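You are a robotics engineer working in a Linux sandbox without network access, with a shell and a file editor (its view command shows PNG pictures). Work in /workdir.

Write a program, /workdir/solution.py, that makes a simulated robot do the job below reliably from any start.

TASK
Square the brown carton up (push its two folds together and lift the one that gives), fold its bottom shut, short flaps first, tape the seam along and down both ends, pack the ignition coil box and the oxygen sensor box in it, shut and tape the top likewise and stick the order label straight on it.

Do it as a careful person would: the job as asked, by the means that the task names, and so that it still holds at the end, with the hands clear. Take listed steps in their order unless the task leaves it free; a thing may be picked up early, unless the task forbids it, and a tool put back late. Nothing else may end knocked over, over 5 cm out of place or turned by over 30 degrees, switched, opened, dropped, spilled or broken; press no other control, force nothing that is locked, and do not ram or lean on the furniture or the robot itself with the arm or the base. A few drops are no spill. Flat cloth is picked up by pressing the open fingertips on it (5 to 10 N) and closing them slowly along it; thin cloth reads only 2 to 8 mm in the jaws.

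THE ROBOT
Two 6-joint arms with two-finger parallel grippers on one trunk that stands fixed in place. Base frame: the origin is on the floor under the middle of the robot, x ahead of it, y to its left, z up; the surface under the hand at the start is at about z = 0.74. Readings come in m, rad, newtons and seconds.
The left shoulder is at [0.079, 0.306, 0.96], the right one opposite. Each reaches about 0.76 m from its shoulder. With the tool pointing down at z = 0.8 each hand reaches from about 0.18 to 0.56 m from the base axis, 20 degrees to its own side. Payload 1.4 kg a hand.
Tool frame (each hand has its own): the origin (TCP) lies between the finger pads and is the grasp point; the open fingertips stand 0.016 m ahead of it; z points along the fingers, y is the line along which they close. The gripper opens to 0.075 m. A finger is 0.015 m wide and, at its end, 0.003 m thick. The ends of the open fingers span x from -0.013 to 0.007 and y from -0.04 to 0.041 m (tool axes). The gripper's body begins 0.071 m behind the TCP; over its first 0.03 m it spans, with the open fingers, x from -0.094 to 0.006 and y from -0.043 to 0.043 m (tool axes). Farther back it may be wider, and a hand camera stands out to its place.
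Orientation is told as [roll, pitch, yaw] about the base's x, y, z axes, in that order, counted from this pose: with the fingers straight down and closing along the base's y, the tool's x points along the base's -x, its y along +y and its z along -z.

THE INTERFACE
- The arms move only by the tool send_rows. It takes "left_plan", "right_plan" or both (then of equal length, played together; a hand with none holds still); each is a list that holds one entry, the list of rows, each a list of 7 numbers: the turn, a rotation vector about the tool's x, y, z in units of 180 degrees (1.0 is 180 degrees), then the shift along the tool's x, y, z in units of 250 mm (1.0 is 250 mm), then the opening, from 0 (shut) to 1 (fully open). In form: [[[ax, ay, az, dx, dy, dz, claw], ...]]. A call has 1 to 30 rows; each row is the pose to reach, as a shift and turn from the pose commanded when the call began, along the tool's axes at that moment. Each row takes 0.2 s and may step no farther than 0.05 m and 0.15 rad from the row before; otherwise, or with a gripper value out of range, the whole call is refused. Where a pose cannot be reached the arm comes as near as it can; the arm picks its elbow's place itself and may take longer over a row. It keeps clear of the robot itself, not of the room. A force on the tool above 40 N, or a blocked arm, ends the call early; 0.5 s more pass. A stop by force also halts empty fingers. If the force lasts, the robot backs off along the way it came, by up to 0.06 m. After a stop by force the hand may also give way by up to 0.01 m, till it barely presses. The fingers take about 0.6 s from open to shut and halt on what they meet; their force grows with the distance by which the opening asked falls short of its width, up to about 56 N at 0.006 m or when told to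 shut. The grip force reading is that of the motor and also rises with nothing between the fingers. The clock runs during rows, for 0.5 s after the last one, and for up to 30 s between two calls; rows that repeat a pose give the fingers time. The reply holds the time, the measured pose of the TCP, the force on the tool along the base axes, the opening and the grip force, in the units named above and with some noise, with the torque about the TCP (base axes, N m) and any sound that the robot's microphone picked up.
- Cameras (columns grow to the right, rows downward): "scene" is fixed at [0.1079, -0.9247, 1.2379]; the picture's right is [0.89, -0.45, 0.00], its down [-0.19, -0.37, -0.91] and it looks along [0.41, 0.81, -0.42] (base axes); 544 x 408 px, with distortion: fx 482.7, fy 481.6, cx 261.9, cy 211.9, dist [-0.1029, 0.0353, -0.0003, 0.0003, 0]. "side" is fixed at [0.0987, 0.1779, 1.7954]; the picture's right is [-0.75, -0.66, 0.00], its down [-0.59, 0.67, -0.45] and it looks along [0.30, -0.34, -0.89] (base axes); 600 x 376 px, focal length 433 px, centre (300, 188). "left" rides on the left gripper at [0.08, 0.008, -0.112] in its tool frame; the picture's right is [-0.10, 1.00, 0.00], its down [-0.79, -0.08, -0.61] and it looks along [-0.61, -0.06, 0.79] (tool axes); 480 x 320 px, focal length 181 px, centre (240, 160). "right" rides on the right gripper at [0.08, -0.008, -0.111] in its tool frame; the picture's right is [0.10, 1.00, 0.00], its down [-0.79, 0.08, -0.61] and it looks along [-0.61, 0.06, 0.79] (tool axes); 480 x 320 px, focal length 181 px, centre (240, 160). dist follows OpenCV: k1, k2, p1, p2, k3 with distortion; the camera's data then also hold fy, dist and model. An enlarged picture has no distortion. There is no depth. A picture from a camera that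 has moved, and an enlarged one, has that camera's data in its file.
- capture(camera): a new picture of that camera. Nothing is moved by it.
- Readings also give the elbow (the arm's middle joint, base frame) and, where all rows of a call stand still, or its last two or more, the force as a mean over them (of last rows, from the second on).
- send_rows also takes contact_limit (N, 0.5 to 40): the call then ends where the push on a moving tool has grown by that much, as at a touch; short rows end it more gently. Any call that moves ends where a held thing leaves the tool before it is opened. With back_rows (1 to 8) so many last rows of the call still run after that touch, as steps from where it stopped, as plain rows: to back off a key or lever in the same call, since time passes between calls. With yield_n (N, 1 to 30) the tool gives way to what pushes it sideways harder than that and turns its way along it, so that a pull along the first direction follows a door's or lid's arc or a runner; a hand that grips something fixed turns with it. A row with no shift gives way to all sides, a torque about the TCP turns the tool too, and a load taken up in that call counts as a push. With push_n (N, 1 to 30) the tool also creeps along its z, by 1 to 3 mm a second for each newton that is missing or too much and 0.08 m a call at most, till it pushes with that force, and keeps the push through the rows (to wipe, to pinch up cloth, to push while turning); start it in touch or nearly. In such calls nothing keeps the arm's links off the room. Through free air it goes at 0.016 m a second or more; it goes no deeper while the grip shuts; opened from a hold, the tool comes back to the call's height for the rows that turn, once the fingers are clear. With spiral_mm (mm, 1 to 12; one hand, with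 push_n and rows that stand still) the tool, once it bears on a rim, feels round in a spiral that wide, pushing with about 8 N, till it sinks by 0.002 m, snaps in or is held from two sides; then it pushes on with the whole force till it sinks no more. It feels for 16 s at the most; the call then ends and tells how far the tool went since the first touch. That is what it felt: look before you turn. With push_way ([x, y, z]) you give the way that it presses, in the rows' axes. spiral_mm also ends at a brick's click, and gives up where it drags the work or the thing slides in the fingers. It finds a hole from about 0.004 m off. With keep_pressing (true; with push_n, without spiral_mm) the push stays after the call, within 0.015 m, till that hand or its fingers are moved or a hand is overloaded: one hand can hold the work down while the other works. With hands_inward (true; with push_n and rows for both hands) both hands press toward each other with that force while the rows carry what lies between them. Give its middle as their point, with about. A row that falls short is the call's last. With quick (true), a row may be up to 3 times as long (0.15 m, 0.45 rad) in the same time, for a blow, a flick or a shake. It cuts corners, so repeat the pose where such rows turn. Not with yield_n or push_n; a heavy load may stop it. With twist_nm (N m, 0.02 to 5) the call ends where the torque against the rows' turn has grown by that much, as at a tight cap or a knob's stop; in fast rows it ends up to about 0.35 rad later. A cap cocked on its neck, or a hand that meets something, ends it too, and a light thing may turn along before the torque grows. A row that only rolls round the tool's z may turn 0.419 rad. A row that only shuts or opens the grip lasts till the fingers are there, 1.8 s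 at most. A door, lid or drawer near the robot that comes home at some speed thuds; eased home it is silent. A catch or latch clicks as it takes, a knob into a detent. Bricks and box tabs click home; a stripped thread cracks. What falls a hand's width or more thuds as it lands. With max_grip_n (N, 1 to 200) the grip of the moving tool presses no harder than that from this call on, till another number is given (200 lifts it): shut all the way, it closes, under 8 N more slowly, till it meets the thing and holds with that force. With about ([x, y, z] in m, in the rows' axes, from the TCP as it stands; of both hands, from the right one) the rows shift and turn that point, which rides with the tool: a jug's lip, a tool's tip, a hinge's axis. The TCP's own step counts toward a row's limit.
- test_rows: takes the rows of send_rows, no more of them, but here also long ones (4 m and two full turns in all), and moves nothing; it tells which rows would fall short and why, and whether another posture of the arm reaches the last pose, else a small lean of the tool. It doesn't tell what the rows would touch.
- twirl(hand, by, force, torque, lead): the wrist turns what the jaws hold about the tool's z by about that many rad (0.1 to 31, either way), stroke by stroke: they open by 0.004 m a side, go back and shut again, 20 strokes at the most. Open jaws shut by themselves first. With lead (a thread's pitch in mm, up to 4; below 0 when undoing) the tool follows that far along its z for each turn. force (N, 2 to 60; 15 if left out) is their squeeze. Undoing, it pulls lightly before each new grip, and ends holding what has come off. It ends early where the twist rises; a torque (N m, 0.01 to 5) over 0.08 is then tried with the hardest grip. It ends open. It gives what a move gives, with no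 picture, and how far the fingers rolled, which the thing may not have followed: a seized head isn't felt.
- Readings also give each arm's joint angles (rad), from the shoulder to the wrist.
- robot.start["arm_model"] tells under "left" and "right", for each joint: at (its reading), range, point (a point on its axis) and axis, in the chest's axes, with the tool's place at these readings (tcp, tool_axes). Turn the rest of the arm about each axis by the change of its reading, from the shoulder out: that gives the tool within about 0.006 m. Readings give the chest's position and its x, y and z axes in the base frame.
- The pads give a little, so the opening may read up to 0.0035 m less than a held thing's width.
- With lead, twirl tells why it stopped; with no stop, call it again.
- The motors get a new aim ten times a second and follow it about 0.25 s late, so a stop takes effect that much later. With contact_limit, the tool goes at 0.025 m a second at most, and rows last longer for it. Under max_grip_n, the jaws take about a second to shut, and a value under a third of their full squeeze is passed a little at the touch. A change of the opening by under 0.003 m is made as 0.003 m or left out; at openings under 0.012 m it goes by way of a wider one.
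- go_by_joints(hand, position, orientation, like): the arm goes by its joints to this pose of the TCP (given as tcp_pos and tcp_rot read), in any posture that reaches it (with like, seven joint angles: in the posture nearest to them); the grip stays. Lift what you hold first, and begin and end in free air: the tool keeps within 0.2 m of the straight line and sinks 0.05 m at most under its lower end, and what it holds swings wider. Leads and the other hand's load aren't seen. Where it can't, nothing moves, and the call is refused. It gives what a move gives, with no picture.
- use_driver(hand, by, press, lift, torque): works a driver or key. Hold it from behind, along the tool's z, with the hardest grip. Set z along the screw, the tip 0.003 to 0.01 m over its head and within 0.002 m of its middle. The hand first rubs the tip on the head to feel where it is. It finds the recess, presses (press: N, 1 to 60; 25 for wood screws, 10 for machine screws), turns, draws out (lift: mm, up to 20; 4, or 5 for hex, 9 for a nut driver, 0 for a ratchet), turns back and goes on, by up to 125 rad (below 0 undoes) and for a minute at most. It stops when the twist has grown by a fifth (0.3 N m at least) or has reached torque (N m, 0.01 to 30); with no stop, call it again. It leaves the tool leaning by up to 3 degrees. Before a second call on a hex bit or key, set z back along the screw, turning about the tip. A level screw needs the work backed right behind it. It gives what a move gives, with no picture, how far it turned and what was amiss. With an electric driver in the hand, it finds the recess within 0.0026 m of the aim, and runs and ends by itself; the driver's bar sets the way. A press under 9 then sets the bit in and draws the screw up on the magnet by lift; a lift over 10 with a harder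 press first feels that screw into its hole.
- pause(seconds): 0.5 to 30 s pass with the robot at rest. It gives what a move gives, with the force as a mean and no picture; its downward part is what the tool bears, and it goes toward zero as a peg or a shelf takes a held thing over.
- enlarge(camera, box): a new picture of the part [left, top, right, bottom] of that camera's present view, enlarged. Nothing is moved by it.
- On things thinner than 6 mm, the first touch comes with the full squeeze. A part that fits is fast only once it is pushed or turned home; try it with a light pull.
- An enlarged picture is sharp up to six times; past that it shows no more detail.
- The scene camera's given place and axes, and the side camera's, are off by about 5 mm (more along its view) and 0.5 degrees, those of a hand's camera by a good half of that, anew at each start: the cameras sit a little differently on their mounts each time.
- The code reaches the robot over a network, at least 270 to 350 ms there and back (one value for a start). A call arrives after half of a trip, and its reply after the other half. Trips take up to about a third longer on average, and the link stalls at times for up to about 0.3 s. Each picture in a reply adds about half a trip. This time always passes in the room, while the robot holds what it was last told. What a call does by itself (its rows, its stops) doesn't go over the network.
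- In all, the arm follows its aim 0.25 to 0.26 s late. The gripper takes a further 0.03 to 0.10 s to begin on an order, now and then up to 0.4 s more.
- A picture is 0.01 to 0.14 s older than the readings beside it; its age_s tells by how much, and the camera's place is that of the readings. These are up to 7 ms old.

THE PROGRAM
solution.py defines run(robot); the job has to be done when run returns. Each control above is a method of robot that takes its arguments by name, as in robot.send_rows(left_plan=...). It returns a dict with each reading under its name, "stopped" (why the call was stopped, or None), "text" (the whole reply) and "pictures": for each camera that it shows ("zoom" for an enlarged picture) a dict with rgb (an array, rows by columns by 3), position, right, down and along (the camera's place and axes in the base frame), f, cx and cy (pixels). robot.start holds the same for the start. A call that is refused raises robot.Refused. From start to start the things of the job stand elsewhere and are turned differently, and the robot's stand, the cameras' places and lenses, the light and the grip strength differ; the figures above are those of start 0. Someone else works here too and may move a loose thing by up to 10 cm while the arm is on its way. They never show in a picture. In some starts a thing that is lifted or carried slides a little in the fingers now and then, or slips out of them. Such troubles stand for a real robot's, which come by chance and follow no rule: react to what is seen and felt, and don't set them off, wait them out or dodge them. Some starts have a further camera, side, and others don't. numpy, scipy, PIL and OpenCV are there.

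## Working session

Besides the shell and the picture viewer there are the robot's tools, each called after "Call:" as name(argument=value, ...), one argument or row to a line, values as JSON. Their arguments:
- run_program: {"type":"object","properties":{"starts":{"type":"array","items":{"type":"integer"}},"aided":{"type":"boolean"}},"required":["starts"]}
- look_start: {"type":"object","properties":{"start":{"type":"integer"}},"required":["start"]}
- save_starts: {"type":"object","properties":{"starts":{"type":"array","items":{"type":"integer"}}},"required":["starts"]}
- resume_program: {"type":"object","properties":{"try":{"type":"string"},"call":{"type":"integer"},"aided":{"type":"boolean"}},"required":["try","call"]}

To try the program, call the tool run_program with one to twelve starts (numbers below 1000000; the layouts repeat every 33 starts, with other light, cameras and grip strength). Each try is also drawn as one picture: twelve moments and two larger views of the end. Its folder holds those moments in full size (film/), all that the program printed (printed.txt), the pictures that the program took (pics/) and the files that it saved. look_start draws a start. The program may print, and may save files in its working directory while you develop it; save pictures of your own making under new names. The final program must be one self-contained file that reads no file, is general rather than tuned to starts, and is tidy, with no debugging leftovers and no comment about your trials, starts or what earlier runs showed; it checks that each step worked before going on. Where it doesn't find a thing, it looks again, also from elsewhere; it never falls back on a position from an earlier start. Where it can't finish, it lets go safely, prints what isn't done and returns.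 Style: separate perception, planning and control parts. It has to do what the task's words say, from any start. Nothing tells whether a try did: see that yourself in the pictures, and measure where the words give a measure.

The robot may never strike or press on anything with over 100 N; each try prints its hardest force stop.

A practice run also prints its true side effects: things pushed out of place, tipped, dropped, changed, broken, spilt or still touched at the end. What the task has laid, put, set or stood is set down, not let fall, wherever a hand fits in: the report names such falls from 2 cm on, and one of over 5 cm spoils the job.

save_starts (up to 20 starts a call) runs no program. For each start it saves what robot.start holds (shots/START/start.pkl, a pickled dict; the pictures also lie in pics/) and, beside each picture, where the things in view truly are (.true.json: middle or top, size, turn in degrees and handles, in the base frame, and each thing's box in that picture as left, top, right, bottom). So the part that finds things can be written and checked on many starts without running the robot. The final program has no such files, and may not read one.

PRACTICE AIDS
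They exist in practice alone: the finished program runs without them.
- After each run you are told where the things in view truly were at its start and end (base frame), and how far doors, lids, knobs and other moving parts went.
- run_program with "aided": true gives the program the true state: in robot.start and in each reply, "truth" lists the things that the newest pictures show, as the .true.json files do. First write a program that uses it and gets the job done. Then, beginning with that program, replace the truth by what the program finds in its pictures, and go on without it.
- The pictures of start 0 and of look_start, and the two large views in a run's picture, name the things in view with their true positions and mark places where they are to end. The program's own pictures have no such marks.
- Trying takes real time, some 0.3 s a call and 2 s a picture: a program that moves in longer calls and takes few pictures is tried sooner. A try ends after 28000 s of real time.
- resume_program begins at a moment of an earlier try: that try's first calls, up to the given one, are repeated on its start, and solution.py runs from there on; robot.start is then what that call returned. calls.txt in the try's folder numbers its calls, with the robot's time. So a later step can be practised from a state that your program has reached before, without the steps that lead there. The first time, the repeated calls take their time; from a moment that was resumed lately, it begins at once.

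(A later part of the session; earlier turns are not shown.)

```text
truly, at the start (base frame, m): brown carton middle [0.437, -0.099, 0.742], turned -83.0 degrees; ignition coil box middle [0.459, 0.223, 0.762], turned 170.0 degrees; brown carton inside top [0.393, -0.105, 0.818], turned -83.0 degrees; oxygen sensor box middle [0.396, 0.09, 0.76], turned -17.0 degrees; order label middle [0.669, 0.137, 0.815], turned -66.0 degrees; brown carton left bottom flap middle [0.349, -0.079, 0.748], turned to 0.0 degrees (shut 90.0, open 0.0); brown carton front bottom flap middle [0.349, -0.11, 0.742], turned to 0.0 degrees (shut 90.0, open 0.0); brown carton back bottom flap middle [0.366, -0.258, 0.751], turned to 0.0 degrees (shut 90.0, open 0.0); brown carton left wall middle [0.433, -0.07, 0.748], turned to 2.0 degrees (shut 90.0, open 0.0); brown carton right bottom flap middle [0.373, -0.288, 0.744], turned to -0.0 degrees (shut 90.0, open 0.0); brown carton back wall middle [0.454, -0.248, 0.751], turned to 178.0 degrees (shut 90.0, open 0.0); brown carton right wall middle [0.457, -0.278, 0.744], turned to 2.0 degrees (shut 90.0, open 0.0); brown carton left top flap middle [0.518, -0.06, 0.748], turned to 0.0 degrees (shut 90.0, open 0.0); brown carton front top flap middle [0.525, -0.089, 0.742], turned to 0.0 degrees (shut 90.0, open 0.0); brown carton back top flap middle [0.542, -0.238, 0.751], turned to 0.0 degrees (shut 90.0, open 0.0); brown carton right top flap middle [0.542, -0.269, 0.744], turned to -0.0 degrees (shut 90.0, open 0.0)
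truly, at the end (base frame, m): brown carton middle [0.462, -0.054, 0.792], turned -40.0 degrees; order label middle [0.383, -0.142, 0.845], turned -131.0 degrees; brown carton back top flap middle [0.388, -0.143, 0.843], turned to 90.2 degrees (shut 90.0, open 0.0); brown carton back wall middle [0.364, -0.172, 0.792], turned to 90.3 degrees (shut 90.0, open 0.0); brown carton right top flap middle [0.465, -0.157, 0.839], turned to 89.9 degrees (shut 90.0, open 0.0); brown carton left top flap middle [0.361, -0.068, 0.839], turned to 89.9 degrees (shut 90.0, open 0.0); brown carton front top flap middle [0.438, -0.083, 0.843], turned to 90.2 degrees (shut 90.0, open 0.0); brown carton right wall middle [0.494, -0.182, 0.792], turned to 89.7 degrees (shut 90.0, open 0.0); brown carton back bottom flap middle [0.388, -0.143, 0.742], turned to 90.0 degrees (shut 90.0, open 0.0); brown carton left wall middle [0.331, -0.044, 0.792], turned to 89.7 degrees (shut 90.0, open 0.0); red tape gun middle [0.443, -0.577, 0.769], turned -26.0 degrees
truly, parts that move: brown carton left bottom flap turns from 90 (shut) to 0 (open) degrees: 0 at the start, 0 to 134.9 on the way, 89.7 at the end; brown carton front bottom flap turns from 90 (shut) to 0 (open) degrees: 0 at the start, 0 to 90.3 on the way, 90 at the end; brown carton back bottom flap turns from 90 (shut) to 0 (open) degrees: 0 at the start, -11.4 to 90.3 on the way, 90 at the end; brown carton left wall turns from 90 (shut) to 0 (open) degrees: 2 at the start, 2 to 135 on the way, 89.7 at the end; brown carton right bottom flap turns from 90 (shut) to 0 (open) degrees: -0 at the start, -0 to 136.5 on the way, 89.7 at the end; brown carton back wall turns from 90 (shut) to 0 (open) degrees: 178 at the start, 45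 to 178 on the way, 90.3 at the end; brown carton right wall turns from 90 (shut) to 0 (open) degrees: 2 at the start, 2 to 135 on the way, 89.7 at the end; brown carton left top flap turns from 90 (shut) to 0 (open) degrees: 0 at the start, 0 to 127.1 on the way, 89.9 at the end
The carton is packed, taped and labelled.

start 248: the program ran to its end; ended at 1188 s after 444 calls; force stops 0; side effects: none; picture: runs/076_start248/film.png
truly, at the start (base frame, m): brown carton middle [0.494, -0.172, 0.742], turned -70.0 degrees; ignition coil box middle [0.502, 0.119, 0.762], turned -113.0 degrees; brown carton inside top [0.452, -0.187, 0.818], turned -70.0 degrees; oxygen sensor box middle [0.668, -0.002, 0.76], turned -137.0 degrees; order label middle [0.657, 0.19, 0.815], turned -111.0 degrees; brown carton left bottom flap middle [0.404, -0.173, 0.748], turned to 0.0 degrees (shut 90.0, open 0.0); brown carton front bottom flap middle [0.411, -0.202, 0.742], turned to 0.0 degrees (shut 90.0, open 0.0); brown carton left wall middle [0.484, -0.143, 0.748], turned to 2.0 degrees (shut 90.0, open 0.0); brown carton back bottom flap middle [0.462, -0.343, 0.751], turned to 0.0 degrees (shut 90.0, open 0.0); brown carton right bottom flap middle [0.476, -0.37, 0.744], turned to -0.0 degrees (shut 90.0, open 0.0); brown carton back wall middle [0.546, -0.313, 0.751], turned to 178.0 degrees (shut 90.0, open 0.0); brown carton left top flap middle [0.564, -0.114, 0.748], turned to 0.0 degrees (shut 90.0, open 0.0); brown carton right wall middle [0.556, -0.341, 0.744], turned to 2.0 degrees (shut 90.0, open 0.0); brown carton front top flap middle [0.578, -0.141, 0.742], turned to 0.0 degrees (shut 90.0, open 0.0); brown carton back top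 flap middle [0.629, -0.282, 0.751], turned to 0.0 degrees (shut 90.0, open 0.0); brown carton right top flap middle [0.636, -0.312, 0.744], turned to -0.0 degrees (shut 90.0, open 0.0)
truly, at the end (base frame, m): brown carton middle [0.484, -0.055, 0.792], turned -41.0 degrees; order label middle [0.404, -0.146, 0.845], turned -130.0 degrees; brown carton back top flap middle [0.41, -0.145, 0.843], turned to 90.2 degrees (shut 90.0, open 0.0); brown carton back wall middle [0.386, -0.174, 0.792], turned to 90.9 degrees (shut 90.0, open 0.0); brown carton left top flap middle [0.383, -0.07, 0.839], turned to 89.9 degrees (shut 90.0, open 0.0); brown carton right top flap middle [0.487, -0.16, 0.839], turned to 89.9 degrees (shut 90.0, open 0.0); brown carton front top flap middle [0.459, -0.084, 0.843], turned to 90.2 degrees (shut 90.0, open 0.0); brown carton left wall middle [0.353, -0.045, 0.792], turned to 89.1 degrees (shut 90.0, open 0.0); brown carton right wall middle [0.516, -0.184, 0.792], turned to 89.1 degrees (shut 90.0, open 0.0)
truly, parts that move: brown carton left bottom flap turns from 90 (shut) to 0 (open) degrees: 0 at the start, 0 to 135.1 on the way, 89.7 at the end; brown carton front bottom flap turns from 90 (shut) to 0 (open) degrees: 0 at the start, 0 to 90.3 on the way, 90 at the end; brown carton left wall turns from 90 (shut) to 0 (open) degrees: 2 at the start, 2 to 135 on the way, 89.1 at the end; brown carton back bottom flap turns from 90 (shut) to 0 (open) degrees: 0 at the start, -10.3 to 90.3 on the way, 90 at the end; brown carton right bottom flap turns from 90 (shut) to 0 (open) degrees: -0 at the start, -0.1 to 134.6 on the way, 89.7 at the end; brown carton back wall turns from 90 (shut) to 0 (open) degrees: 178 at the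 start, 45 to 178 on the way, 90.9 at the end; brown carton left top flap turns from 90 (shut) to 0 (open) degrees: 0 at the start, 0 to 127.2 on the way, 89.9 at the end; brown carton right wall turns from 90 (shut) to 0 (open) degrees: 2 at the start, 2 to 135 on the way, 89.1 at the end
Trying to make room: stopped in row 12 (left hand): the held thing left the tool; the commanded pose is now the measured one
The carton is packed, taped and labelled.

start 249: the program ran to its end; ended at 1241 s after 469 calls; force stops 0; side effects: none; picture: runs/076_start249/film.png
truly, at the start (base frame, m): brown carton middle [0.314, -0.073, 0.742], turned -62.0 degrees; ignition coil box middle [0.495, 0.073, 0.762], turned -155.0 degrees; brown carton inside top [0.275, -0.094, 0.818], turned -62.0 degrees; oxygen sensor box middle [0.328, 0.149, 0.76], turned 57.0 degrees; order label middle [0.474, 0.268, 0.815], turned -71.0 degrees; brown carton left wall middle [0.3, -0.047, 0.748], turned to 2.0 degrees (shut 90.0, open 0.0); brown carton left bottom flap middle [0.225, -0.086, 0.748], turned to 0.0 degrees (shut 90.0, open 0.0); brown carton left top flap middle [0.376, -0.007, 0.748], turned to 0.0 degrees (shut 90.0, open 0.0); brown carton front bottom flap middle [0.236, -0.115, 0.742], turned to 0.0 degrees (shut 90.0, open 0.0); brown carton front top flap middle [0.393, -0.032, 0.742], turned to 0.0 degrees (shut 90.0, open 0.0); brown carton back wall middle [0.384, -0.206, 0.751], turned to 178.0 degrees (shut 90.0, open 0.0); brown carton back bottom flap middle [0.306, -0.247, 0.751], turned to 0.0 degrees (shut 90.0, open 0.0); brown carton back top flap middle [0.463, -0.165, 0.751], turned to 0.0 degrees (shut 90.0, open 0.0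); label feeder middle [0.506, 0.279, 0.777], turned -71.0 degrees; brown carton right wall middle [0.398, -0.233, 0.744], turned to 2.0 degrees (shut 90.0, open 0.0); brown carton right bottom flap middle [0.323, -0.272, 0.744], turned to -0.0 degrees (shut 90.0, open 0.0)
truly, at the end (base frame, m): brown carton middle [0.462, -0.056, 0.792], turned -40.0 degrees; order label middle [0.387, -0.143, 0.845], turned -130.0 degrees; brown carton back top flap middle [0.389, -0.146, 0.843], turned to 90.2 degrees (shut 90.0, open 0.0); brown carton back wall middle [0.364, -0.175, 0.792], turned to 90.8 degrees (shut 90.0, open 0.0); brown carton right top flap middle [0.466, -0.16, 0.839], turned to 89.9 degrees (shut 90.0, open 0.0); brown carton left top flap middle [0.361, -0.071, 0.839], turned to 89.9 degrees (shut 90.0, open 0.0); brown carton front top flap middle [0.437, -0.085, 0.843], turned to 90.2 degrees (shut 90.0, open 0.0); brown carton right wall middle [0.495, -0.184, 0.792], turned to 89.2 degrees (shut 90.0, open 0.0); brown carton left wall middle [0.331, -0.047, 0.792], turned to 89.2 degrees (shut 90.0, open 0.0); label feeder middle [0.506, 0.279, 0.777], turned -71.0 degrees; red tape gun middle [0.536, -0.527, 0.769], turned -4.0 degrees
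truly, parts that move: brown carton left wall turns from 90 (shut) to 0 (open) degrees: 2 at the start, 2 to 135 on the way, 89.2 at the end; brown carton left bottom flap turns from 90 (shut) to 0 (open) degrees: 0 at the start, 0 to 134.9 on the way, 89.7 at the end; brown carton left top flap turns from 90 (shut) to 0 (open) degrees: 0 at the start, 0 to 127.1 on the way, 89.9 at the end; brown carton front bottom flap turns from 90 (shut) to 0 (open) degrees: 0 at the start, 0 to 90.3 on the way, 90 at the end; brown carton front top flap turns from 90 (shut) to 0 (open) degrees: 0 at the start, -10.2 to 90.3 on the way, 90.2 at the end; brown carton back wall turns from 90 (shut) to 0 (open) degrees: 178 at the start, 45 to 178 on the way, 90.8 at the end; brown carton back bottom flap turns from 90 (shut) to 0 (open) degrees: 0 at the start, -10.7 to 90.3 on the way, 90 at the end; brown carton back top flap turns from 90 (shut) to 0 (open) degrees: 0 at the start, 0 to 90.3 on the way, 90.2 at the end
Trying to pack the second box: stopped in row 4 (left hand): the held thing left the tool; the commanded pose is now the measured one
The carton is packed, taped and labelled.

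start 250: the program ran to its end; ended at 1121 s after 421 calls; force stops 0; side effects: none; picture: runs/076_start250/film.png
truly, at the start (base frame, m): ignition coil box middle [0.41, 0.008, 0.762], turned 77.0 degrees; brown carton inside top [0.416, -0.265, 0.818], turned -61.0 degrees; oxygen sensor box middle [0.47, 0.224, 0.76], turned 108.0 degrees; order label middle [0.626, 0.107, 0.815], turned -65.0 degrees; brown carton left bottom flap middle [0.366, -0.259, 0.748], turned to 0.0 degrees (shut 90.0, open 0.0); brown carton front bottom flap middle [0.378, -0.287, 0.742], turned to 0.0 degrees (shut 90.0, open 0.0); brown carton left wall middle [0.441, -0.217, 0.748], turned to 2.0 degrees (shut 90.0, open 0.0); brown carton left top flap middle [0.515, -0.176, 0.748], turned to 0.0 degrees (shut 90.0, open 0.0); brown carton front top flap middle [0.533, -0.201, 0.742], turned to 0.0 degrees (shut 90.0, open 0.0); brown carton back bottom flap middle [0.45, -0.418, 0.751], turned to 0.0 degrees (shut 90.0, open 0.0); brown carton back wall middle [0.528, -0.375, 0.751], turned to 178.0 degrees (shut 90.0, open 0.0); brown carton right bottom flap middle [0.468, -0.442, 0.744], turned to -0.0 degrees (shut 90.0, open 0.0); brown carton right wall middle [0.543, -0.402, 0.744], turned to 2.0 degrees (shut 90.0, open 0.0); brown carton back top flap middle [0.606, -0.332, 0.751], turned to 0.0 degrees (shut 90.0, open 0.0)
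truly, at the end (base frame, m): brown carton middle [0.456, -0.055, 0.792], turned -40.0 degrees; order label middle [0.381, -0.143, 0.845], turned -132.0 degrees; brown carton back top flap middle [0.383, -0.144, 0.843], turned to 90.2 degrees (shut 90.0, open 0.0); brown carton right top flap middle [0.459, -0.159, 0.839], turned to 89.9 degrees (shut 90.0, open 0.0); brown carton back wall middle [0.358, -0.173, 0.792], turned to 90.7 degrees (shut 90.0, open 0.0); brown carton left top flap middle [0.355, -0.069, 0.839], turned to 89.9 degrees (shut 90.0, open 0.0); brown carton front top flap middle [0.432, -0.084, 0.843], turned to 90.2 degrees (shut 90.0, open 0.0); brown carton right wall middle [0.489, -0.183, 0.792], turned to 89.3 degrees (shut 90.0, open 0.0); brown carton back bottom flap middle [0.383, -0.144, 0.742], turned to 90.0 degrees (shut 90.0, open 0.0); brown carton left wall middle [0.326, -0.045, 0.792], turned to 89.3 degrees (shut 90.0, open 0.0); red tape gun middle [0.484, -0.616, 0.769], turned 24.0 degrees
truly, parts that move: brown carton left bottom flap turns from 90 (shut) to 0 (open) degrees: 0 at the start, 0 to 135.6 on the way, 89.7 at the end; brown carton front bottom flap turns from 90 (shut) to 0 (open) degrees: 0 at the start, 0 to 90.3 on the way, 90 at the end; brown carton left wall turns from 90 (shut) to 0 (open) degrees: 2 at the start, 2 to 135 on the way, 89.3 at the end; brown carton left top flap turns from 90 (shut) to 0 (open) degrees: 0 at the start, 0 to 127.1 on the way, 89.9 at the end; brown carton front top flap turns from 90 (shut) to 0 (open) degrees: 0 at the start, -12 to 90.3 on the way, 90.2 at the end; brown carton back bottom flap turns from 90 (shut) to 0 (open) degrees: 0 at the start, -11.6 to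 90.3 on the way, 90 at the end; brown carton back wall turns from 90 (shut) to 0 (open) degrees: 178 at the start, 45 to 178 on the way, 90.7 at the end; brown carton right bottom flap turns from 90 (shut) to 0 (open) degrees: -0 at the start, -0.1 to 135.8 on the way, 89.7 at the end
The carton is packed, taped and labelled.

start 251: the program ran to its end; ended at 1370 s after 500 calls; force stops 0; side effects: none; picture: runs/076_start251/film.png
truly, at the start (base frame, m): brown carton middle [0.536, -0.088, 0.742], turned -117.0 degrees; ignition coil box middle [0.367, 0.201, 0.762], turned -102.0 degrees; brown carton inside top [0.497, -0.068, 0.818], turned -117.0 degrees; oxygen sensor box middle [0.568, 0.099, 0.76], turned -164.0 degrees; order label middle [0.48, 0.297, 0.815], turned -81.0 degrees; brown carton back bottom flap middle [0.389, -0.181, 0.751], turned to 0.0 degrees (shut 90.0, open 0.0); brown carton right bottom flap middle [0.379, -0.209, 0.744], turned to -0.0 degrees (shut 90.0, open 0.0); label feeder middle [0.512, 0.303, 0.777], turned -81.0 degrees; brown carton front bottom flap middle [0.457, -0.047, 0.742], turned to 0.0 degrees (shut 90.0, open 0.0); brown carton left bottom flap middle [0.475, -0.022, 0.748], turned to 0.0 degrees (shut 90.0, open 0.0); brown carton back wall middle [0.468, -0.221, 0.751], turned to 178.0 degrees (shut 90.0, open 0.0); brown carton left wall middle [0.55, -0.061, 0.748], turned to 2.0 degrees (shut 90.0, open 0.0); brown carton back top flap middle [0.547, -0.262, 0.751], turned to 0.0 degrees (shut 90.0, open 0.0); brown carton front top flap middle [0.616, -0.128, 0.742], turned to 0.0 degrees (shut 90.0, open 0.0); brown carton left top flap middle [0.626, -0.1, 0.748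], turned to 0.0 degrees (shut 90.0, open 0.0)
truly, at the end (base frame, m): brown carton middle [0.459, -0.055, 0.792], turned -40.0 degrees; order label middle [0.38, -0.136, 0.845], turned -130.0 degrees; brown carton back top flap middle [0.386, -0.145, 0.843], turned to 90.2 degrees (shut 90.0, open 0.0); brown carton back wall middle [0.361, -0.174, 0.792], turned to 91.1 degrees (shut 90.0, open 0.0); brown carton right top flap middle [0.462, -0.16, 0.839], turned to 89.9 degrees (shut 90.0, open 0.0); brown carton left top flap middle [0.358, -0.07, 0.839], turned to 89.9 degrees (shut 90.0, open 0.0); brown carton front top flap middle [0.434, -0.084, 0.843], turned to 90.2 degrees (shut 90.0, open 0.0); brown carton right wall middle [0.491, -0.184, 0.792], turned to 88.9 degrees (shut 90.0, open 0.0); brown carton left wall middle [0.328, -0.045, 0.792], turned to 88.9 degrees (shut 90.0, open 0.0); brown carton front bottom flap middle [0.434, -0.084, 0.742], turned to 90.0 degrees (shut 90.0, open 0.0); red tape gun middle [0.522, -0.474, 0.769], turned -19.0 degrees; label feeder middle [0.512, 0.303, 0.777], turned -81.0 degrees
truly, parts that move: brown carton back bottom flap turns from 90 (shut) to 0 (open) degrees: 0 at the start, -10.8 to 90.3 on the way, 90 at the end; brown carton right bottom flap turns from 90 (shut) to 0 (open) degrees: -0 at the start, -0 to 136 on the way, 89.7 at the end; brown carton front bottom flap turns from 90 (shut) to 0 (open) degrees: 0 at the start, -0.4 to 90.3 on the way, 90 at the end; brown carton left bottom flap turns from 90 (shut) to 0 (open) degrees: 0 at the start, 0 to 135.4 on the way, 89.7 at the end; brown carton back wall turns from 90 (shut) to 0 (open) degrees: 178 at the start, 45 to 178 on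 the way, 91.1 at the end; brown carton left wall turns from 90 (shut) to 0 (open) degrees: 2 at the start, 2 to 135 on the way, 88.9 at the end; brown carton back top flap turns from 90 (shut) to 0 (open) degrees: 0 at the start, -0.6 to 90.3 on the way, 90.2 at the end; brown carton front top flap turns from 90 (shut) to 0 (open) degrees: 0 at the start, -11.6 to 90.3 on the way, 90.2 at the end
Trying to tape the bottom: stopped in row 10 (right hand): the held thing left the tool; the commanded pose is now the measured one
The carton is packed, taped and labelled.

start 252: the program ran to its end; ended at 1303 s after 498 calls; force stops 0; side effects: none; picture: runs/076_start252/film.png
truly, at the start (base frame, m): brown carton middle [0.37, -0.215, 0.742], turned -84.0 degrees; ignition coil box middle [0.278, 0.033, 0.762], turned -103.0 degrees; brown carton inside top [0.325, -0.22, 0.818], turned -84.0 degrees; oxygen sensor box middle [0.442, 0.027, 0.76], turned 38.0 degrees; order label middle [0.579, 0.111, 0.815], turned -135.0 degrees; brown carton left bottom flap middle [0.282, -0.194, 0.748], turned to 0.0 degrees (shut 90.0, open 0.0); brown carton front bottom flap middle [0.281, -0.224, 0.742], turned to 0.0 degrees (shut 90.0, open 0.0); brown carton left wall middle [0.366, -0.185, 0.748], turned to 2.0 degrees (shut 90.0, open 0.0); brown carton back bottom flap middle [0.297, -0.373, 0.751], turned to 0.0 degrees (shut 90.0, open 0.0); brown carton back wall middle [0.385, -0.364, 0.751], turned to 178.0 degrees (shut 90.0, open 0.0); brown carton right bottom flap middle [0.304, -0.403, 0.744], turned to -0.0 degrees (shut 90.0, open 0.0); brown carton left top flap middle [0.451, -0.176, 0.748], turned to 0.0 degrees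 (shut 90.0, open 0.0); brown carton front top flap middle [0.458, -0.206, 0.742], turned to 0.0 degrees (shut 90.0, open 0.0); brown carton right wall middle [0.388, -0.394, 0.744], turned to 2.0 degrees (shut 90.0, open 0.0); brown carton back top flap middle [0.473, -0.355, 0.751], turned to 0.0 degrees (shut 90.0, open 0.0); brown carton right top flap middle [0.473, -0.385, 0.744], turned to -0.0 degrees (shut 90.0, open 0.0)
truly, at the end (base frame, m): brown carton middle [0.459, -0.052, 0.792], turned -40.0 degrees; order label middle [0.384, -0.145, 0.845], turned -129.0 degrees; brown carton back top flap middle [0.386, -0.141, 0.843], turned to 90.2 degrees (shut 90.0, open 0.0); brown carton back wall middle [0.361, -0.17, 0.792], turned to 90.7 degrees (shut 90.0, open 0.0); brown carton right top flap middle [0.462, -0.156, 0.839], turned to 89.9 degrees (shut 90.0, open 0.0); brown carton left top flap middle [0.358, -0.066, 0.839], turned to 89.9 degrees (shut 90.0, open 0.0); brown carton front top flap middle [0.434, -0.081, 0.843], turned to 90.2 degrees (shut 90.0, open 0.0); brown carton right wall middle [0.491, -0.18, 0.792], turned to 89.3 degrees (shut 90.0, open 0.0); brown carton left wall middle [0.328, -0.042, 0.792], turned to 89.3 degrees (shut 90.0, open 0.0); red tape gun middle [0.402, -0.558, 0.769], turned -11.0 degrees; label feeder middle [0.602, 0.087, 0.777], turned -135.0 degrees; leaflet middle [0.702, -0.367, 0.873], turned -94.0 degrees
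truly, parts that move: brown carton left bottom flap turns from 90 (shut) to 0 (open) degrees: 0 at the start, 0 to 135.5 on the way, 89.7 at the end; brown carton front bottom flap turns from 90 (shut) to 0 (open) degrees: 0 at the start, 0 to 90.3 on the way, 90 at the end; brown carton left wall turns from 90 (shut) to 0 (open) degrees: 2 at the start, 2 to 135 on the way, 89.3 at the end; brown carton back bottom flap turns from 90 (shut) to 0 (open) degrees: 0 at the start, -11.4 to 90.3 on the way, 90 at the end; brown carton back wall turns from 90 (shut) to 0 (open) degrees: 178 at the start, 45 to 178 on the way, 90.7 at the end; brown carton right bottom flap turns from 90 (shut) to 0 (open) degrees: -0 at the start, -0 to 136.8 on the way, 89.7 at the end; brown carton left top flap turns from 90 (shut) to 0 (open) degrees: 0 at the start, 0 to 127.1 on the way, 89.9 at the end; brown carton front top flap turns from 90 (shut) to 0 (open) degrees: 0 at the start, -11.2 to 90.3 on the way, 90.2 at the end
Trying to pack the second box: the oxygen sensor box is not in the jaws
The carton is packed, taped and labelled.

start 253: the program ran to its end; ended at 1131 s after 425 calls; force stops 0; side effects: none; picture: runs/076_start253/film.png
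truly, at the start (base frame, m): brown carton middle [0.397, -0.008, 0.742], turned -69.0 degrees; ignition coil box middle [0.282, 0.239, 0.762], turned -96.0 degrees; brown carton inside top [0.356, -0.024, 0.818], turned -69.0 degrees; oxygen sensor box middle [0.488, 0.221, 0.76], turned -107.0 degrees; order label middle [0.597, 0.169, 0.815], turned -124.0 degrees; brown carton back bottom flap middle [0.368, -0.18, 0.751], turned to 0.0 degrees (shut 90.0, open 0.0); brown carton front bottom flap middle [0.314, -0.04, 0.742], turned to 0.0 degrees (shut 90.0, open 0.0); brown carton left bottom flap middle [0.307, -0.01, 0.748], turned to 0.0 degrees (shut 90.0, open 0.0); brown carton right bottom flap middle [0.383, -0.206, 0.744], turned to -0.0 degrees (shut 90.0, open 0.0); brown carton back wall middle [0.451, -0.148, 0.751], turned to 178.0 degrees (shut 90.0, open 0.0); brown carton left wall middle [0.386, 0.02, 0.748], turned to 2.0 degrees (shut 90.0, open 0.0); brown carton right wall middle [0.462, -0.176, 0.744], turned to 2.0 degrees (shut 90.0, open 0.0); brown carton left top flap middle [0.466, 0.051, 0.748], turned to 0.0 degrees (shut 90.0, open 0.0); brown carton back top flap middle [0.534, -0.116, 0.751], turned to 0.0 degrees (shut 90.0, open 0.0); brown carton front top flap middle [0.48, 0.024, 0.742], turned to 0.0 degrees (shut 90.0, open 0.0); brown carton right top flap middle [0.541, -0.145, 0.744], turned to -0.0 degrees (shut 90.0, open 0.0)
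truly, at the end (base frame, m): brown carton middle [0.467, -0.053, 0.792], turned -40.0 degrees; order label middle [0.396, -0.145, 0.845], turned -129.0 degrees; brown carton back top flap middle [0.395, -0.143, 0.843], turned to 90.2 degrees (shut 90.0, open 0.0); brown carton back wall middle [0.371, -0.172, 0.792], turned to 91.0 degrees (shut 90.0, open 0.0); brown carton right top flap middle [0.471, -0.157, 0.839], turned to 89.9 degrees (shut 90.0, open 0.0); brown carton left top flap middle [0.366, -0.068, 0.839], turned to 89.9 degrees (shut 90.0, open 0.0); brown carton front top flap middle [0.443, -0.082, 0.843], turned to 90.2 degrees (shut 90.0, open 0.0); brown carton right wall middle [0.501, -0.181, 0.792], turned to 89.0 degrees (shut 90.0, open 0.0); brown carton left wall middle [0.337, -0.044, 0.792], turned to 89.0 degrees (shut 90.0, open 0.0); brown carton back bottom flap middle [0.395, -0.143, 0.742], turned to 90.0 degrees (shut 90.0, open 0.0); red tape gun middle [0.434, -0.489, 0.769], turned 16.0 degrees; label feeder middle [0.624, 0.15, 0.777], turned -124.0 degrees
truly, parts that move: brown carton back bottom flap turns from 90 (shut) to 0 (open) degrees: 0 at the start, -10 to 90.3 on the way, 90 at the end; brown carton front bottom flap turns from 90 (shut) to 0 (open) degrees: 0 at the start, 0 to 90.3 on the way, 90 at the end; brown carton left bottom flap turns from 90 (shut) to 0 (open) degrees: 0 at the start, 0 to 132 on the way, 89.7 at the end; brown carton right bottom flap turns from 90 (shut) to 0 (open) degrees: -0 at the start, -0.1 to 135.5 on the way, 89.7 at the end; brown carton back wall turns from 90 (shut) to 0 (open) degrees: 178 at the start, 45 to 178 on the way, 91 at the end; brown carton left wall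 turns from 90 (shut) to 0 (open) degrees: 2 at the start, 2 to 135 on the way, 89 at the end; brown carton right wall turns from 90 (shut) to 0 (open) degrees: 2 at the start, 2 to 135 on the way, 89 at the end; brown carton left top flap turns from 90 (shut) to 0 (open) degrees: 0 at the start, 0 to 127 on the way, 89.9 at the end
The carton is packed, taped and labelled.

start 254: the program ran to its end; ended at 1152 s after 444 calls; force stops 0; side effects: none; picture: runs/076_start254/film.png
truly, at the start (base frame, m): ignition coil box middle [0.486, 0.028, 0.762], turned -32.0 degrees; brown carton inside top [0.523, -0.158, 0.818], turned -124.0 degrees; oxygen sensor box middle [0.451, 0.253, 0.76], turned 20.0 degrees; order label middle [0.637, 0.138, 0.815], turned -76.0 degrees; brown carton back bottom flap middle [0.402, -0.258, 0.751], turned to 0.0 degrees (shut 90.0, open 0.0); brown carton front bottom flap middle [0.486, -0.133, 0.742], turned to 0.0 degrees (shut 90.0, open 0.0); brown carton left bottom flap middle [0.506, -0.111, 0.748], turned to 0.0 degrees (shut 90.0, open 0.0); brown carton back wall middle [0.475, -0.307, 0.751], turned to 178.0 degrees (shut 90.0, open 0.0); brown carton left wall middle [0.576, -0.158, 0.748], turned to 2.0 degrees (shut 90.0, open 0.0); brown carton back top flap middle [0.549, -0.357, 0.751], turned to 0.0 degrees (shut 90.0, open 0.0); brown carton front top flap middle [0.633, -0.233, 0.742], turned to 0.0 degrees (shut 90.0, open 0.0); brown carton left top flap middle [0.647, -0.206, 0.748], turned to 0.0 degrees (shut 90.0, open 0.0)
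truly, at the end (base frame, m): brown carton middle [0.473, -0.053, 0.792], turned -39.0 degrees; order label middle [0.397, -0.144, 0.845], turned -129.0 degrees; brown carton back top flap middle [0.402, -0.144, 0.843], turned to 90.2 degrees (shut 90.0, open 0.0); brown carton back wall middle [0.378, -0.173, 0.792], turned to 91.0 degrees (shut 90.0, open 0.0); brown carton right top flap middle [0.478, -0.157, 0.839], turned to 89.9 degrees (shut 90.0, open 0.0); brown carton left top flap middle [0.372, -0.069, 0.839], turned to 89.9 degrees (shut 90.0, open 0.0); brown carton front top flap middle [0.449, -0.082, 0.843], turned to 90.2 degrees (shut 90.0, open 0.0); brown carton left wall middle [0.342, -0.046, 0.792], turned to 89.0 degrees (shut 90.0, open 0.0); brown carton right wall middle [0.508, -0.181, 0.792], turned to 89.0 degrees (shut 90.0, open 0.0)
truly, parts that move: brown carton back bottom flap turns from 90 (shut) to 0 (open) degrees: 0 at the start, -10.8 to 90.3 on the way, 90 at the end; brown carton front bottom flap turns from 90 (shut) to 0 (open) degrees: 0 at the start, -0.7 to 90.3 on the way, 90 at the end; brown carton left bottom flap turns from 90 (shut) to 0 (open) degrees: 0 at the start, 0 to 135.6 on the way, 89.7 at the end; brown carton back wall turns from 90 (shut) to 0 (open) degrees: 178 at the start, 45 to 178 on the way, 91 at the end; brown carton left wall turns from 90 (shut) to 0 (open) degrees: 2 at the start, 2 to 135 on the way, 89 at the end; brown carton back top flap turns from 90 (shut) to 0 (open) degrees: 0 at the start, 0 to 90.3 on the way, 90.2 at the end; brown carton front top flap turns from 90 (shut) to 0 (open) degrees: 0 at the start, -10.9 to 90.3 on the way, 90.2 at the end; brown carton left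 top flap turns from 90 (shut) to 0 (open) degrees: 0 at the start, 0 to 127.4 on the way, 89.9 at the end
The carton is packed, taped and labelled.

start 255: the program ran to its end; ended at 1315 s after 515 calls; force stops 0; side effects: none; picture: runs/076_start255/film.png
truly, at the start (base frame, m): brown carton middle [0.464, -0.145, 0.742], turned -12.0 degrees; ignition coil box middle [0.38, 0.105, 0.762], turned -92.0 degrees; brown carton inside top [0.454, -0.188, 0.818], turned -12.0 degrees; oxygen sensor box middle [0.519, 0.092, 0.76], turned -91.0 degrees; order label middle [0.589, 0.087, 0.815], turned -92.0 degrees; brown carton left bottom flap middle [0.416, -0.221, 0.748], turned to 0.0 degrees (shut 90.0, open 0.0); brown carton left wall middle [0.434, -0.138, 0.748], turned to 2.0 degrees (shut 90.0, open 0.0); brown carton front bottom flap middle [0.445, -0.231, 0.742], turned to 0.0 degrees (shut 90.0, open 0.0); brown carton left top flap middle [0.452, -0.055, 0.748], turned to 0.0 degrees (shut 90.0, open 0.0); brown carton front top flap middle [0.482, -0.058, 0.742], turned to 0.0 degrees (shut 90.0, open 0.0); brown carton back bottom flap middle [0.591, -0.263, 0.751], turned to 0.0 degrees (shut 90.0, open 0.0); brown carton back wall middle [0.61, -0.176, 0.751], turned to 178.0 degrees (shut 90.0, open 0.0); label feeder middle [0.622, 0.086, 0.777], turned -92.0 degrees; brown carton back top flap middle [0.629, -0.089, 0.751], turned to 0.0 degrees (shut 90.0, open 0.0); brown carton right bottom flap middle [0.622, -0.266, 0.744], turned to -0.0 degrees (shut 90.0, open 0.0)
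truly, at the end (base frame, m): brown carton middle [0.466, -0.054, 0.792], turned -40.0 degrees; order label middle [0.388, -0.142, 0.845], turned -130.0 degrees; brown carton back top flap middle [0.393, -0.144, 0.843], turned to 90.2 degrees (shut 90.0, open 0.0); brown carton back wall middle [0.368, -0.173, 0.792], turned to 90.5 degrees (shut 90.0, open 0.0); brown carton right top flap middle [0.47, -0.158, 0.839], turned to 89.9 degrees (shut 90.0, open 0.0); brown carton left top flap middle [0.365, -0.069, 0.839], turned to 89.9 degrees (shut 90.0, open 0.0); brown carton front top flap middle [0.442, -0.084, 0.843], turned to 90.2 degrees (shut 90.0, open 0.0); brown carton right wall middle [0.499, -0.182, 0.792], turned to 89.5 degrees (shut 90.0, open 0.0); brown carton back bottom flap middle [0.393, -0.144, 0.742], turned to 90.0 degrees (shut 90.0, open 0.0); brown carton left wall middle [0.335, -0.045, 0.792], turned to 89.5 degrees (shut 90.0, open 0.0); label feeder middle [0.622, 0.086, 0.777], turned -92.0 degrees
truly, parts that move: brown carton left bottom flap turns from 90 (shut) to 0 (open) degrees: 0 at the start, 0 to 135.3 on the way, 89.7 at the end; brown carton left wall turns from 90 (shut) to 0 (open) degrees: 2 at the start, 2 to 135 on the way, 89.5 at the end; brown carton front bottom flap turns from 90 (shut) to 0 (open) degrees: 0 at the start, 0 to 90.3 on the way, 90 at the end; brown carton left top flap turns from 90 (shut) to 0 (open) degrees: 0 at the start, 0 to 127.1 on the way, 89.9 at the end; brown carton front top flap turns from 90 (shut) to 0 (open) degrees: 0 at the start, -10.7 to 90.3 on the way, 90.2 at the end; brown carton back bottom flap turns from 90 (shut) to 0 (open) degrees: 0 at the start, -11.2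 to 90.3 on the way, 90 at the end; brown carton back wall turns from 90 (shut) to 0 (open) degrees: 178 at the start, 45 to 178 on the way, 90.5 at the end; brown carton back top flap turns from 90 (shut) to 0 (open) degrees: 0 at the start, -1.8 to 90.3 on the way, 90.2 at the end
Trying to make room: stopped in row 7 (left hand): the held thing left the tool; the commanded pose is now the measured one
The carton is packed, taped and labelled.
```

```bash
cd /workdir && export OMP_NUM_THREADS=1 && cat tools/verify.py && ls runs | tail -30
```

```text
"""verify.py RUN out.jpg a b : per try bottom tape (L,R cam), packed, top tape (L,R), label"""
import sys,glob,json,cv2,numpy as np
rows=[]
for d in sorted(glob.glob('/workdir/runs/%s_start*'%sys.argv[1]))[int(sys.argv[3]):int(sys.argv[4])]:
    F=sorted(glob.glob(d+'/pics/*.json'),key=lambda f:int(f.split('/')[-1].split('_')[0])); J=[json.load(open(f)) for f in F]
    def crop(i,c,r):
        j=J[i]; v=np.subtract(c,j['position']); z=v@j['along']; f=j.get('f',j.get('fx')); u,w=j['cx']+f*(v@j['right'])/z,j['cy']+f*(v@j['down'])/z; s=f*r/z/125
        return cv2.warpAffine(cv2.imread(F[i][:-4]+'png'),np.array([[s,0,u-125*s],[0,s,w-100*s]]),(250,200),flags=cv2.WARP_INVERSE_MAP|cv2.INTER_CUBIC)
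    T=[i for i,(f,j) in enumerate(zip(F,J)) if 'right' in f and j['along'][1]>.6 and j['position'][2]<1.08 and j['position'][1]<-.33 and j['position'][0]>.42 and j['along'][2]>-.75]
    T=[i for i in T if np.hypot(*np.subtract(J[i]['position'],J[T[-1]]['position'])[:2])<.08 and np.dot(J[i]['right'],J[T[-1]]['right'])>.9]
    out=[]
    for i,z in ((T[0],.9),(T[-1],.82)):
        l=max(k for k in range(i+1) if 'left' in F[k]); out+=[crop(l,(.42,-.11,z),.16),crop(i,(.42,-.11,z),.16)]
    def score(i):
        im=crop(i,(.42,-.21,.785),.1).astype(int); b,g,r=im.transpose(2,0,1); return min(((b>r+40)&(b>g+20)).sum(),((g>r+25)&(g>b+8)).sum())
    C=[i for i in range(T[0],T[-1]) if ('right' in F[i] or 'left' in F[i]) and np.hypot(J[i]['position'][0]-.42,J[i]['position'][1]+.21)<.16]
    out.insert(2,crop(max(C,key=score),(.42,-.21,.785),.2))
    L=[i for i in range(T[-1],len(F)) if 'left' in F[i] and np.subtract((.4,-.13,.84),J[i]['position'])@J[i]['along']>.2]
    R=[i for i in range(T[-1]+1,len(F)) if 'right' in F[i] and np.hypot(J[i]['position'][0]-.42,J[i]['position'][1]+.15)<.22]
    out.append(crop(R[-1],(.41,-.12,.845),.17))
    im=np.hstack(out); cv2.putText(im,d[-3:]+' n%d'%len(T),(3,18),0,.6,(0,255,255),2); rows.append(im)
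if len(sys.argv)>5: rows=[np.hstack([r[:,:500] for r in rows[i:i+3]]) for i in range(0,len(rows),3)]
cv2.imwrite(sys.argv[2],np.vstack(rows))
073_start206
073_start207
073_start208
073_start209
073_start211
073_start227
074_start233
074_start234
074_start235
074_start236
074_start237
074_start238
074_start239
074_start240
074_start241
074_start242
074_start244
074_start260
076_start243
076_start245
076_start246
076_start247
076_start248
076_start249
076_start250
076_start251
076_start252
076_start253
076_start254
076_start255
```

```bash
cd /workdir && export OMP_NUM_THREADS=1 && python tools/verify.py 076 view/v076a.jpg 0 6 && python tools/verify.py 076 view/v076b.jpg 6 12; ls -la view/v076*
```

```text
-rw-r--r-- 1 agent agent 531261 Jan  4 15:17 view/v076a.jpg
-rw-r--r-- 1 agent agent 521729 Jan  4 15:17 view/v076b.jpg
```

View /workdir/view/v076a.jpg

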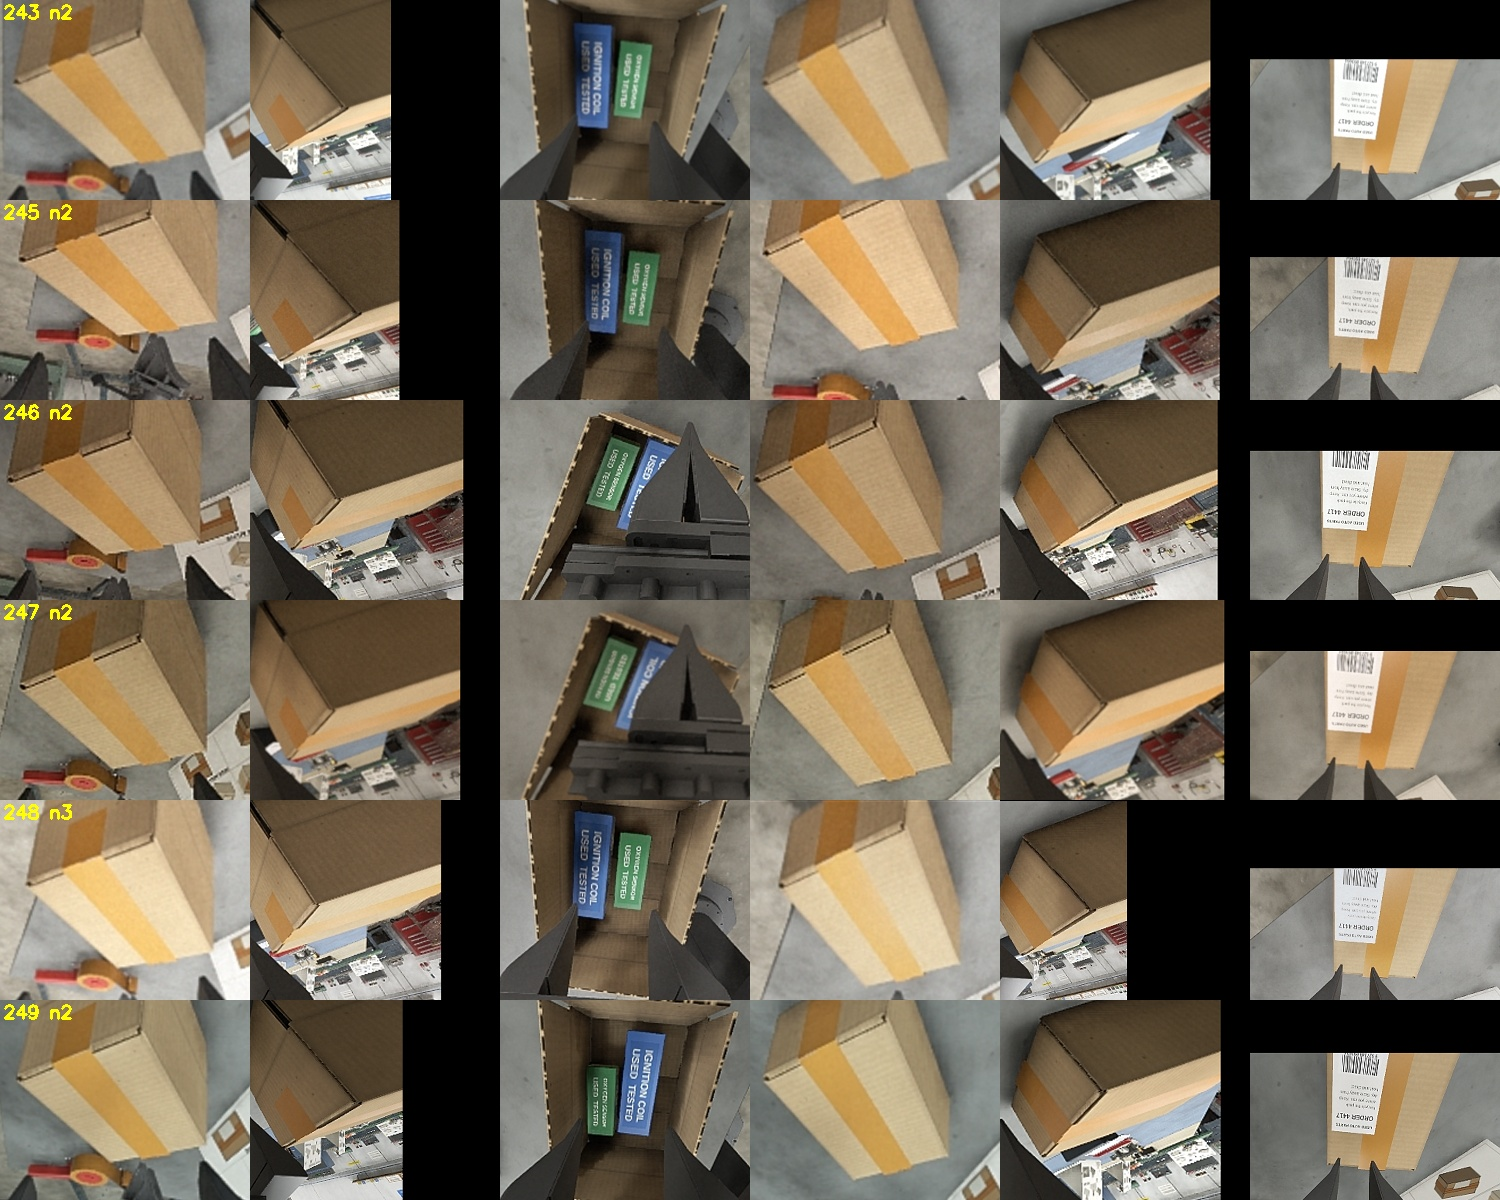

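View /workdir/view/v076b.jpg

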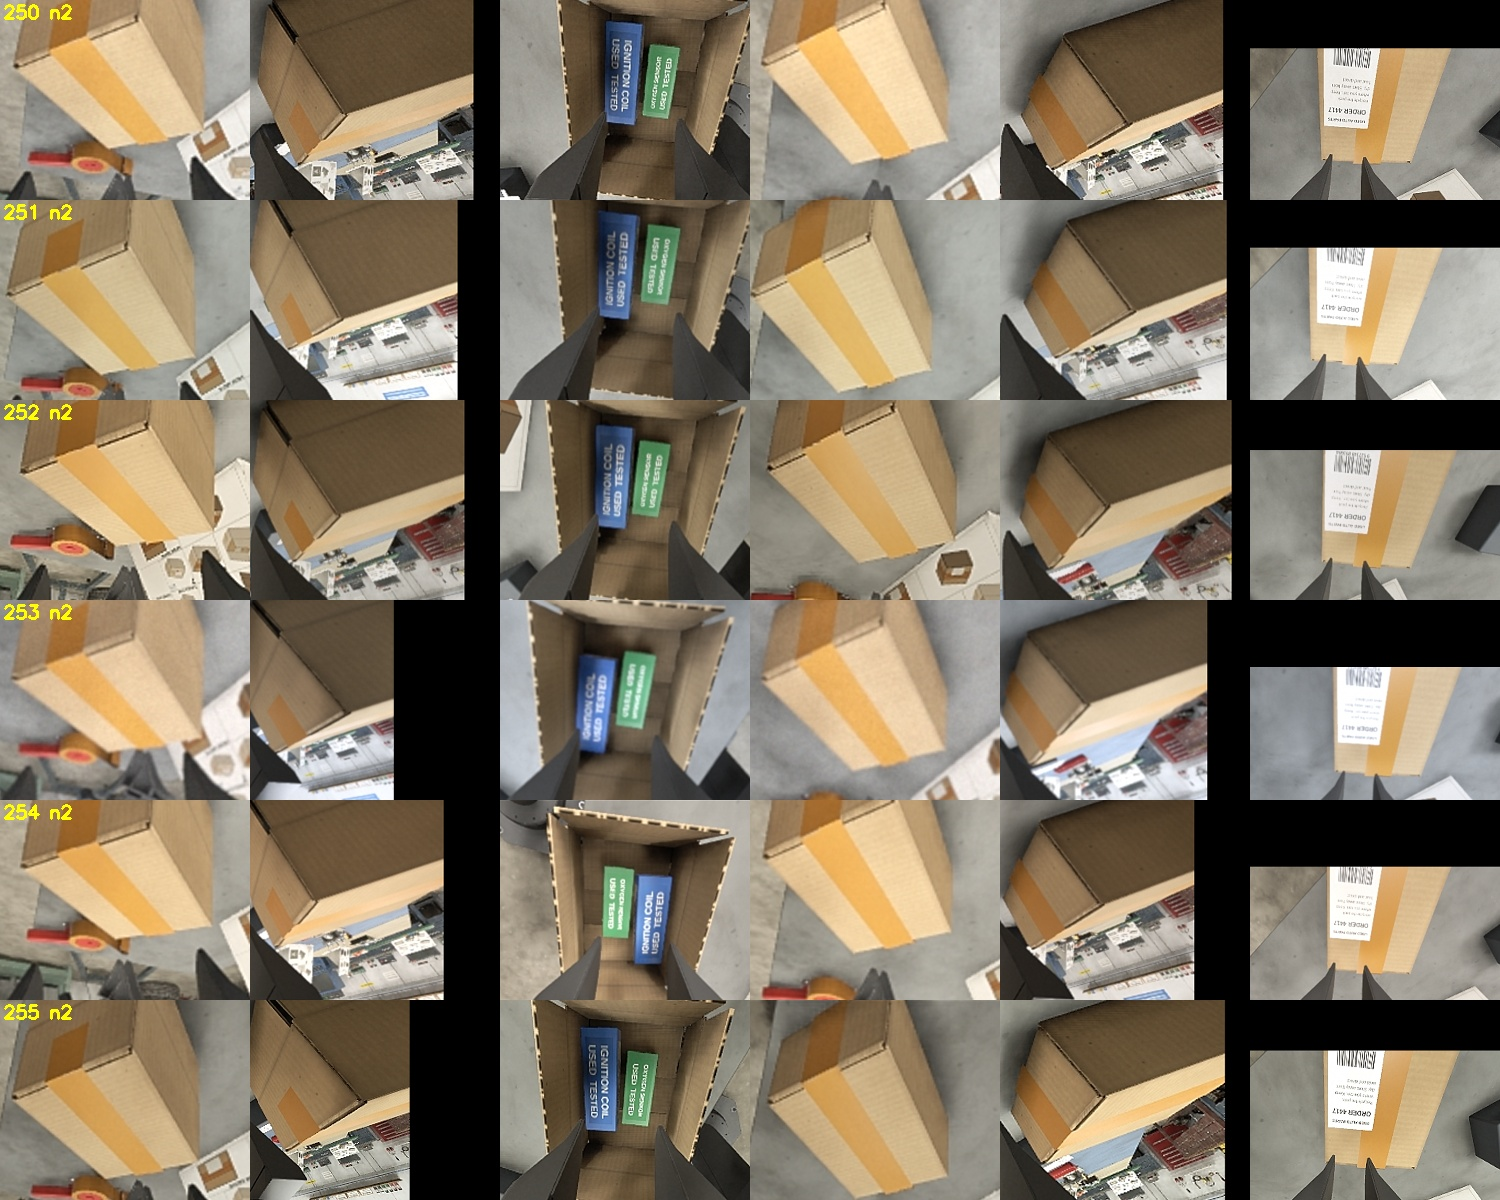

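```bash
cd /workdir && cmp solution.py old/solution_074.py && echo same
```

```text
same
```

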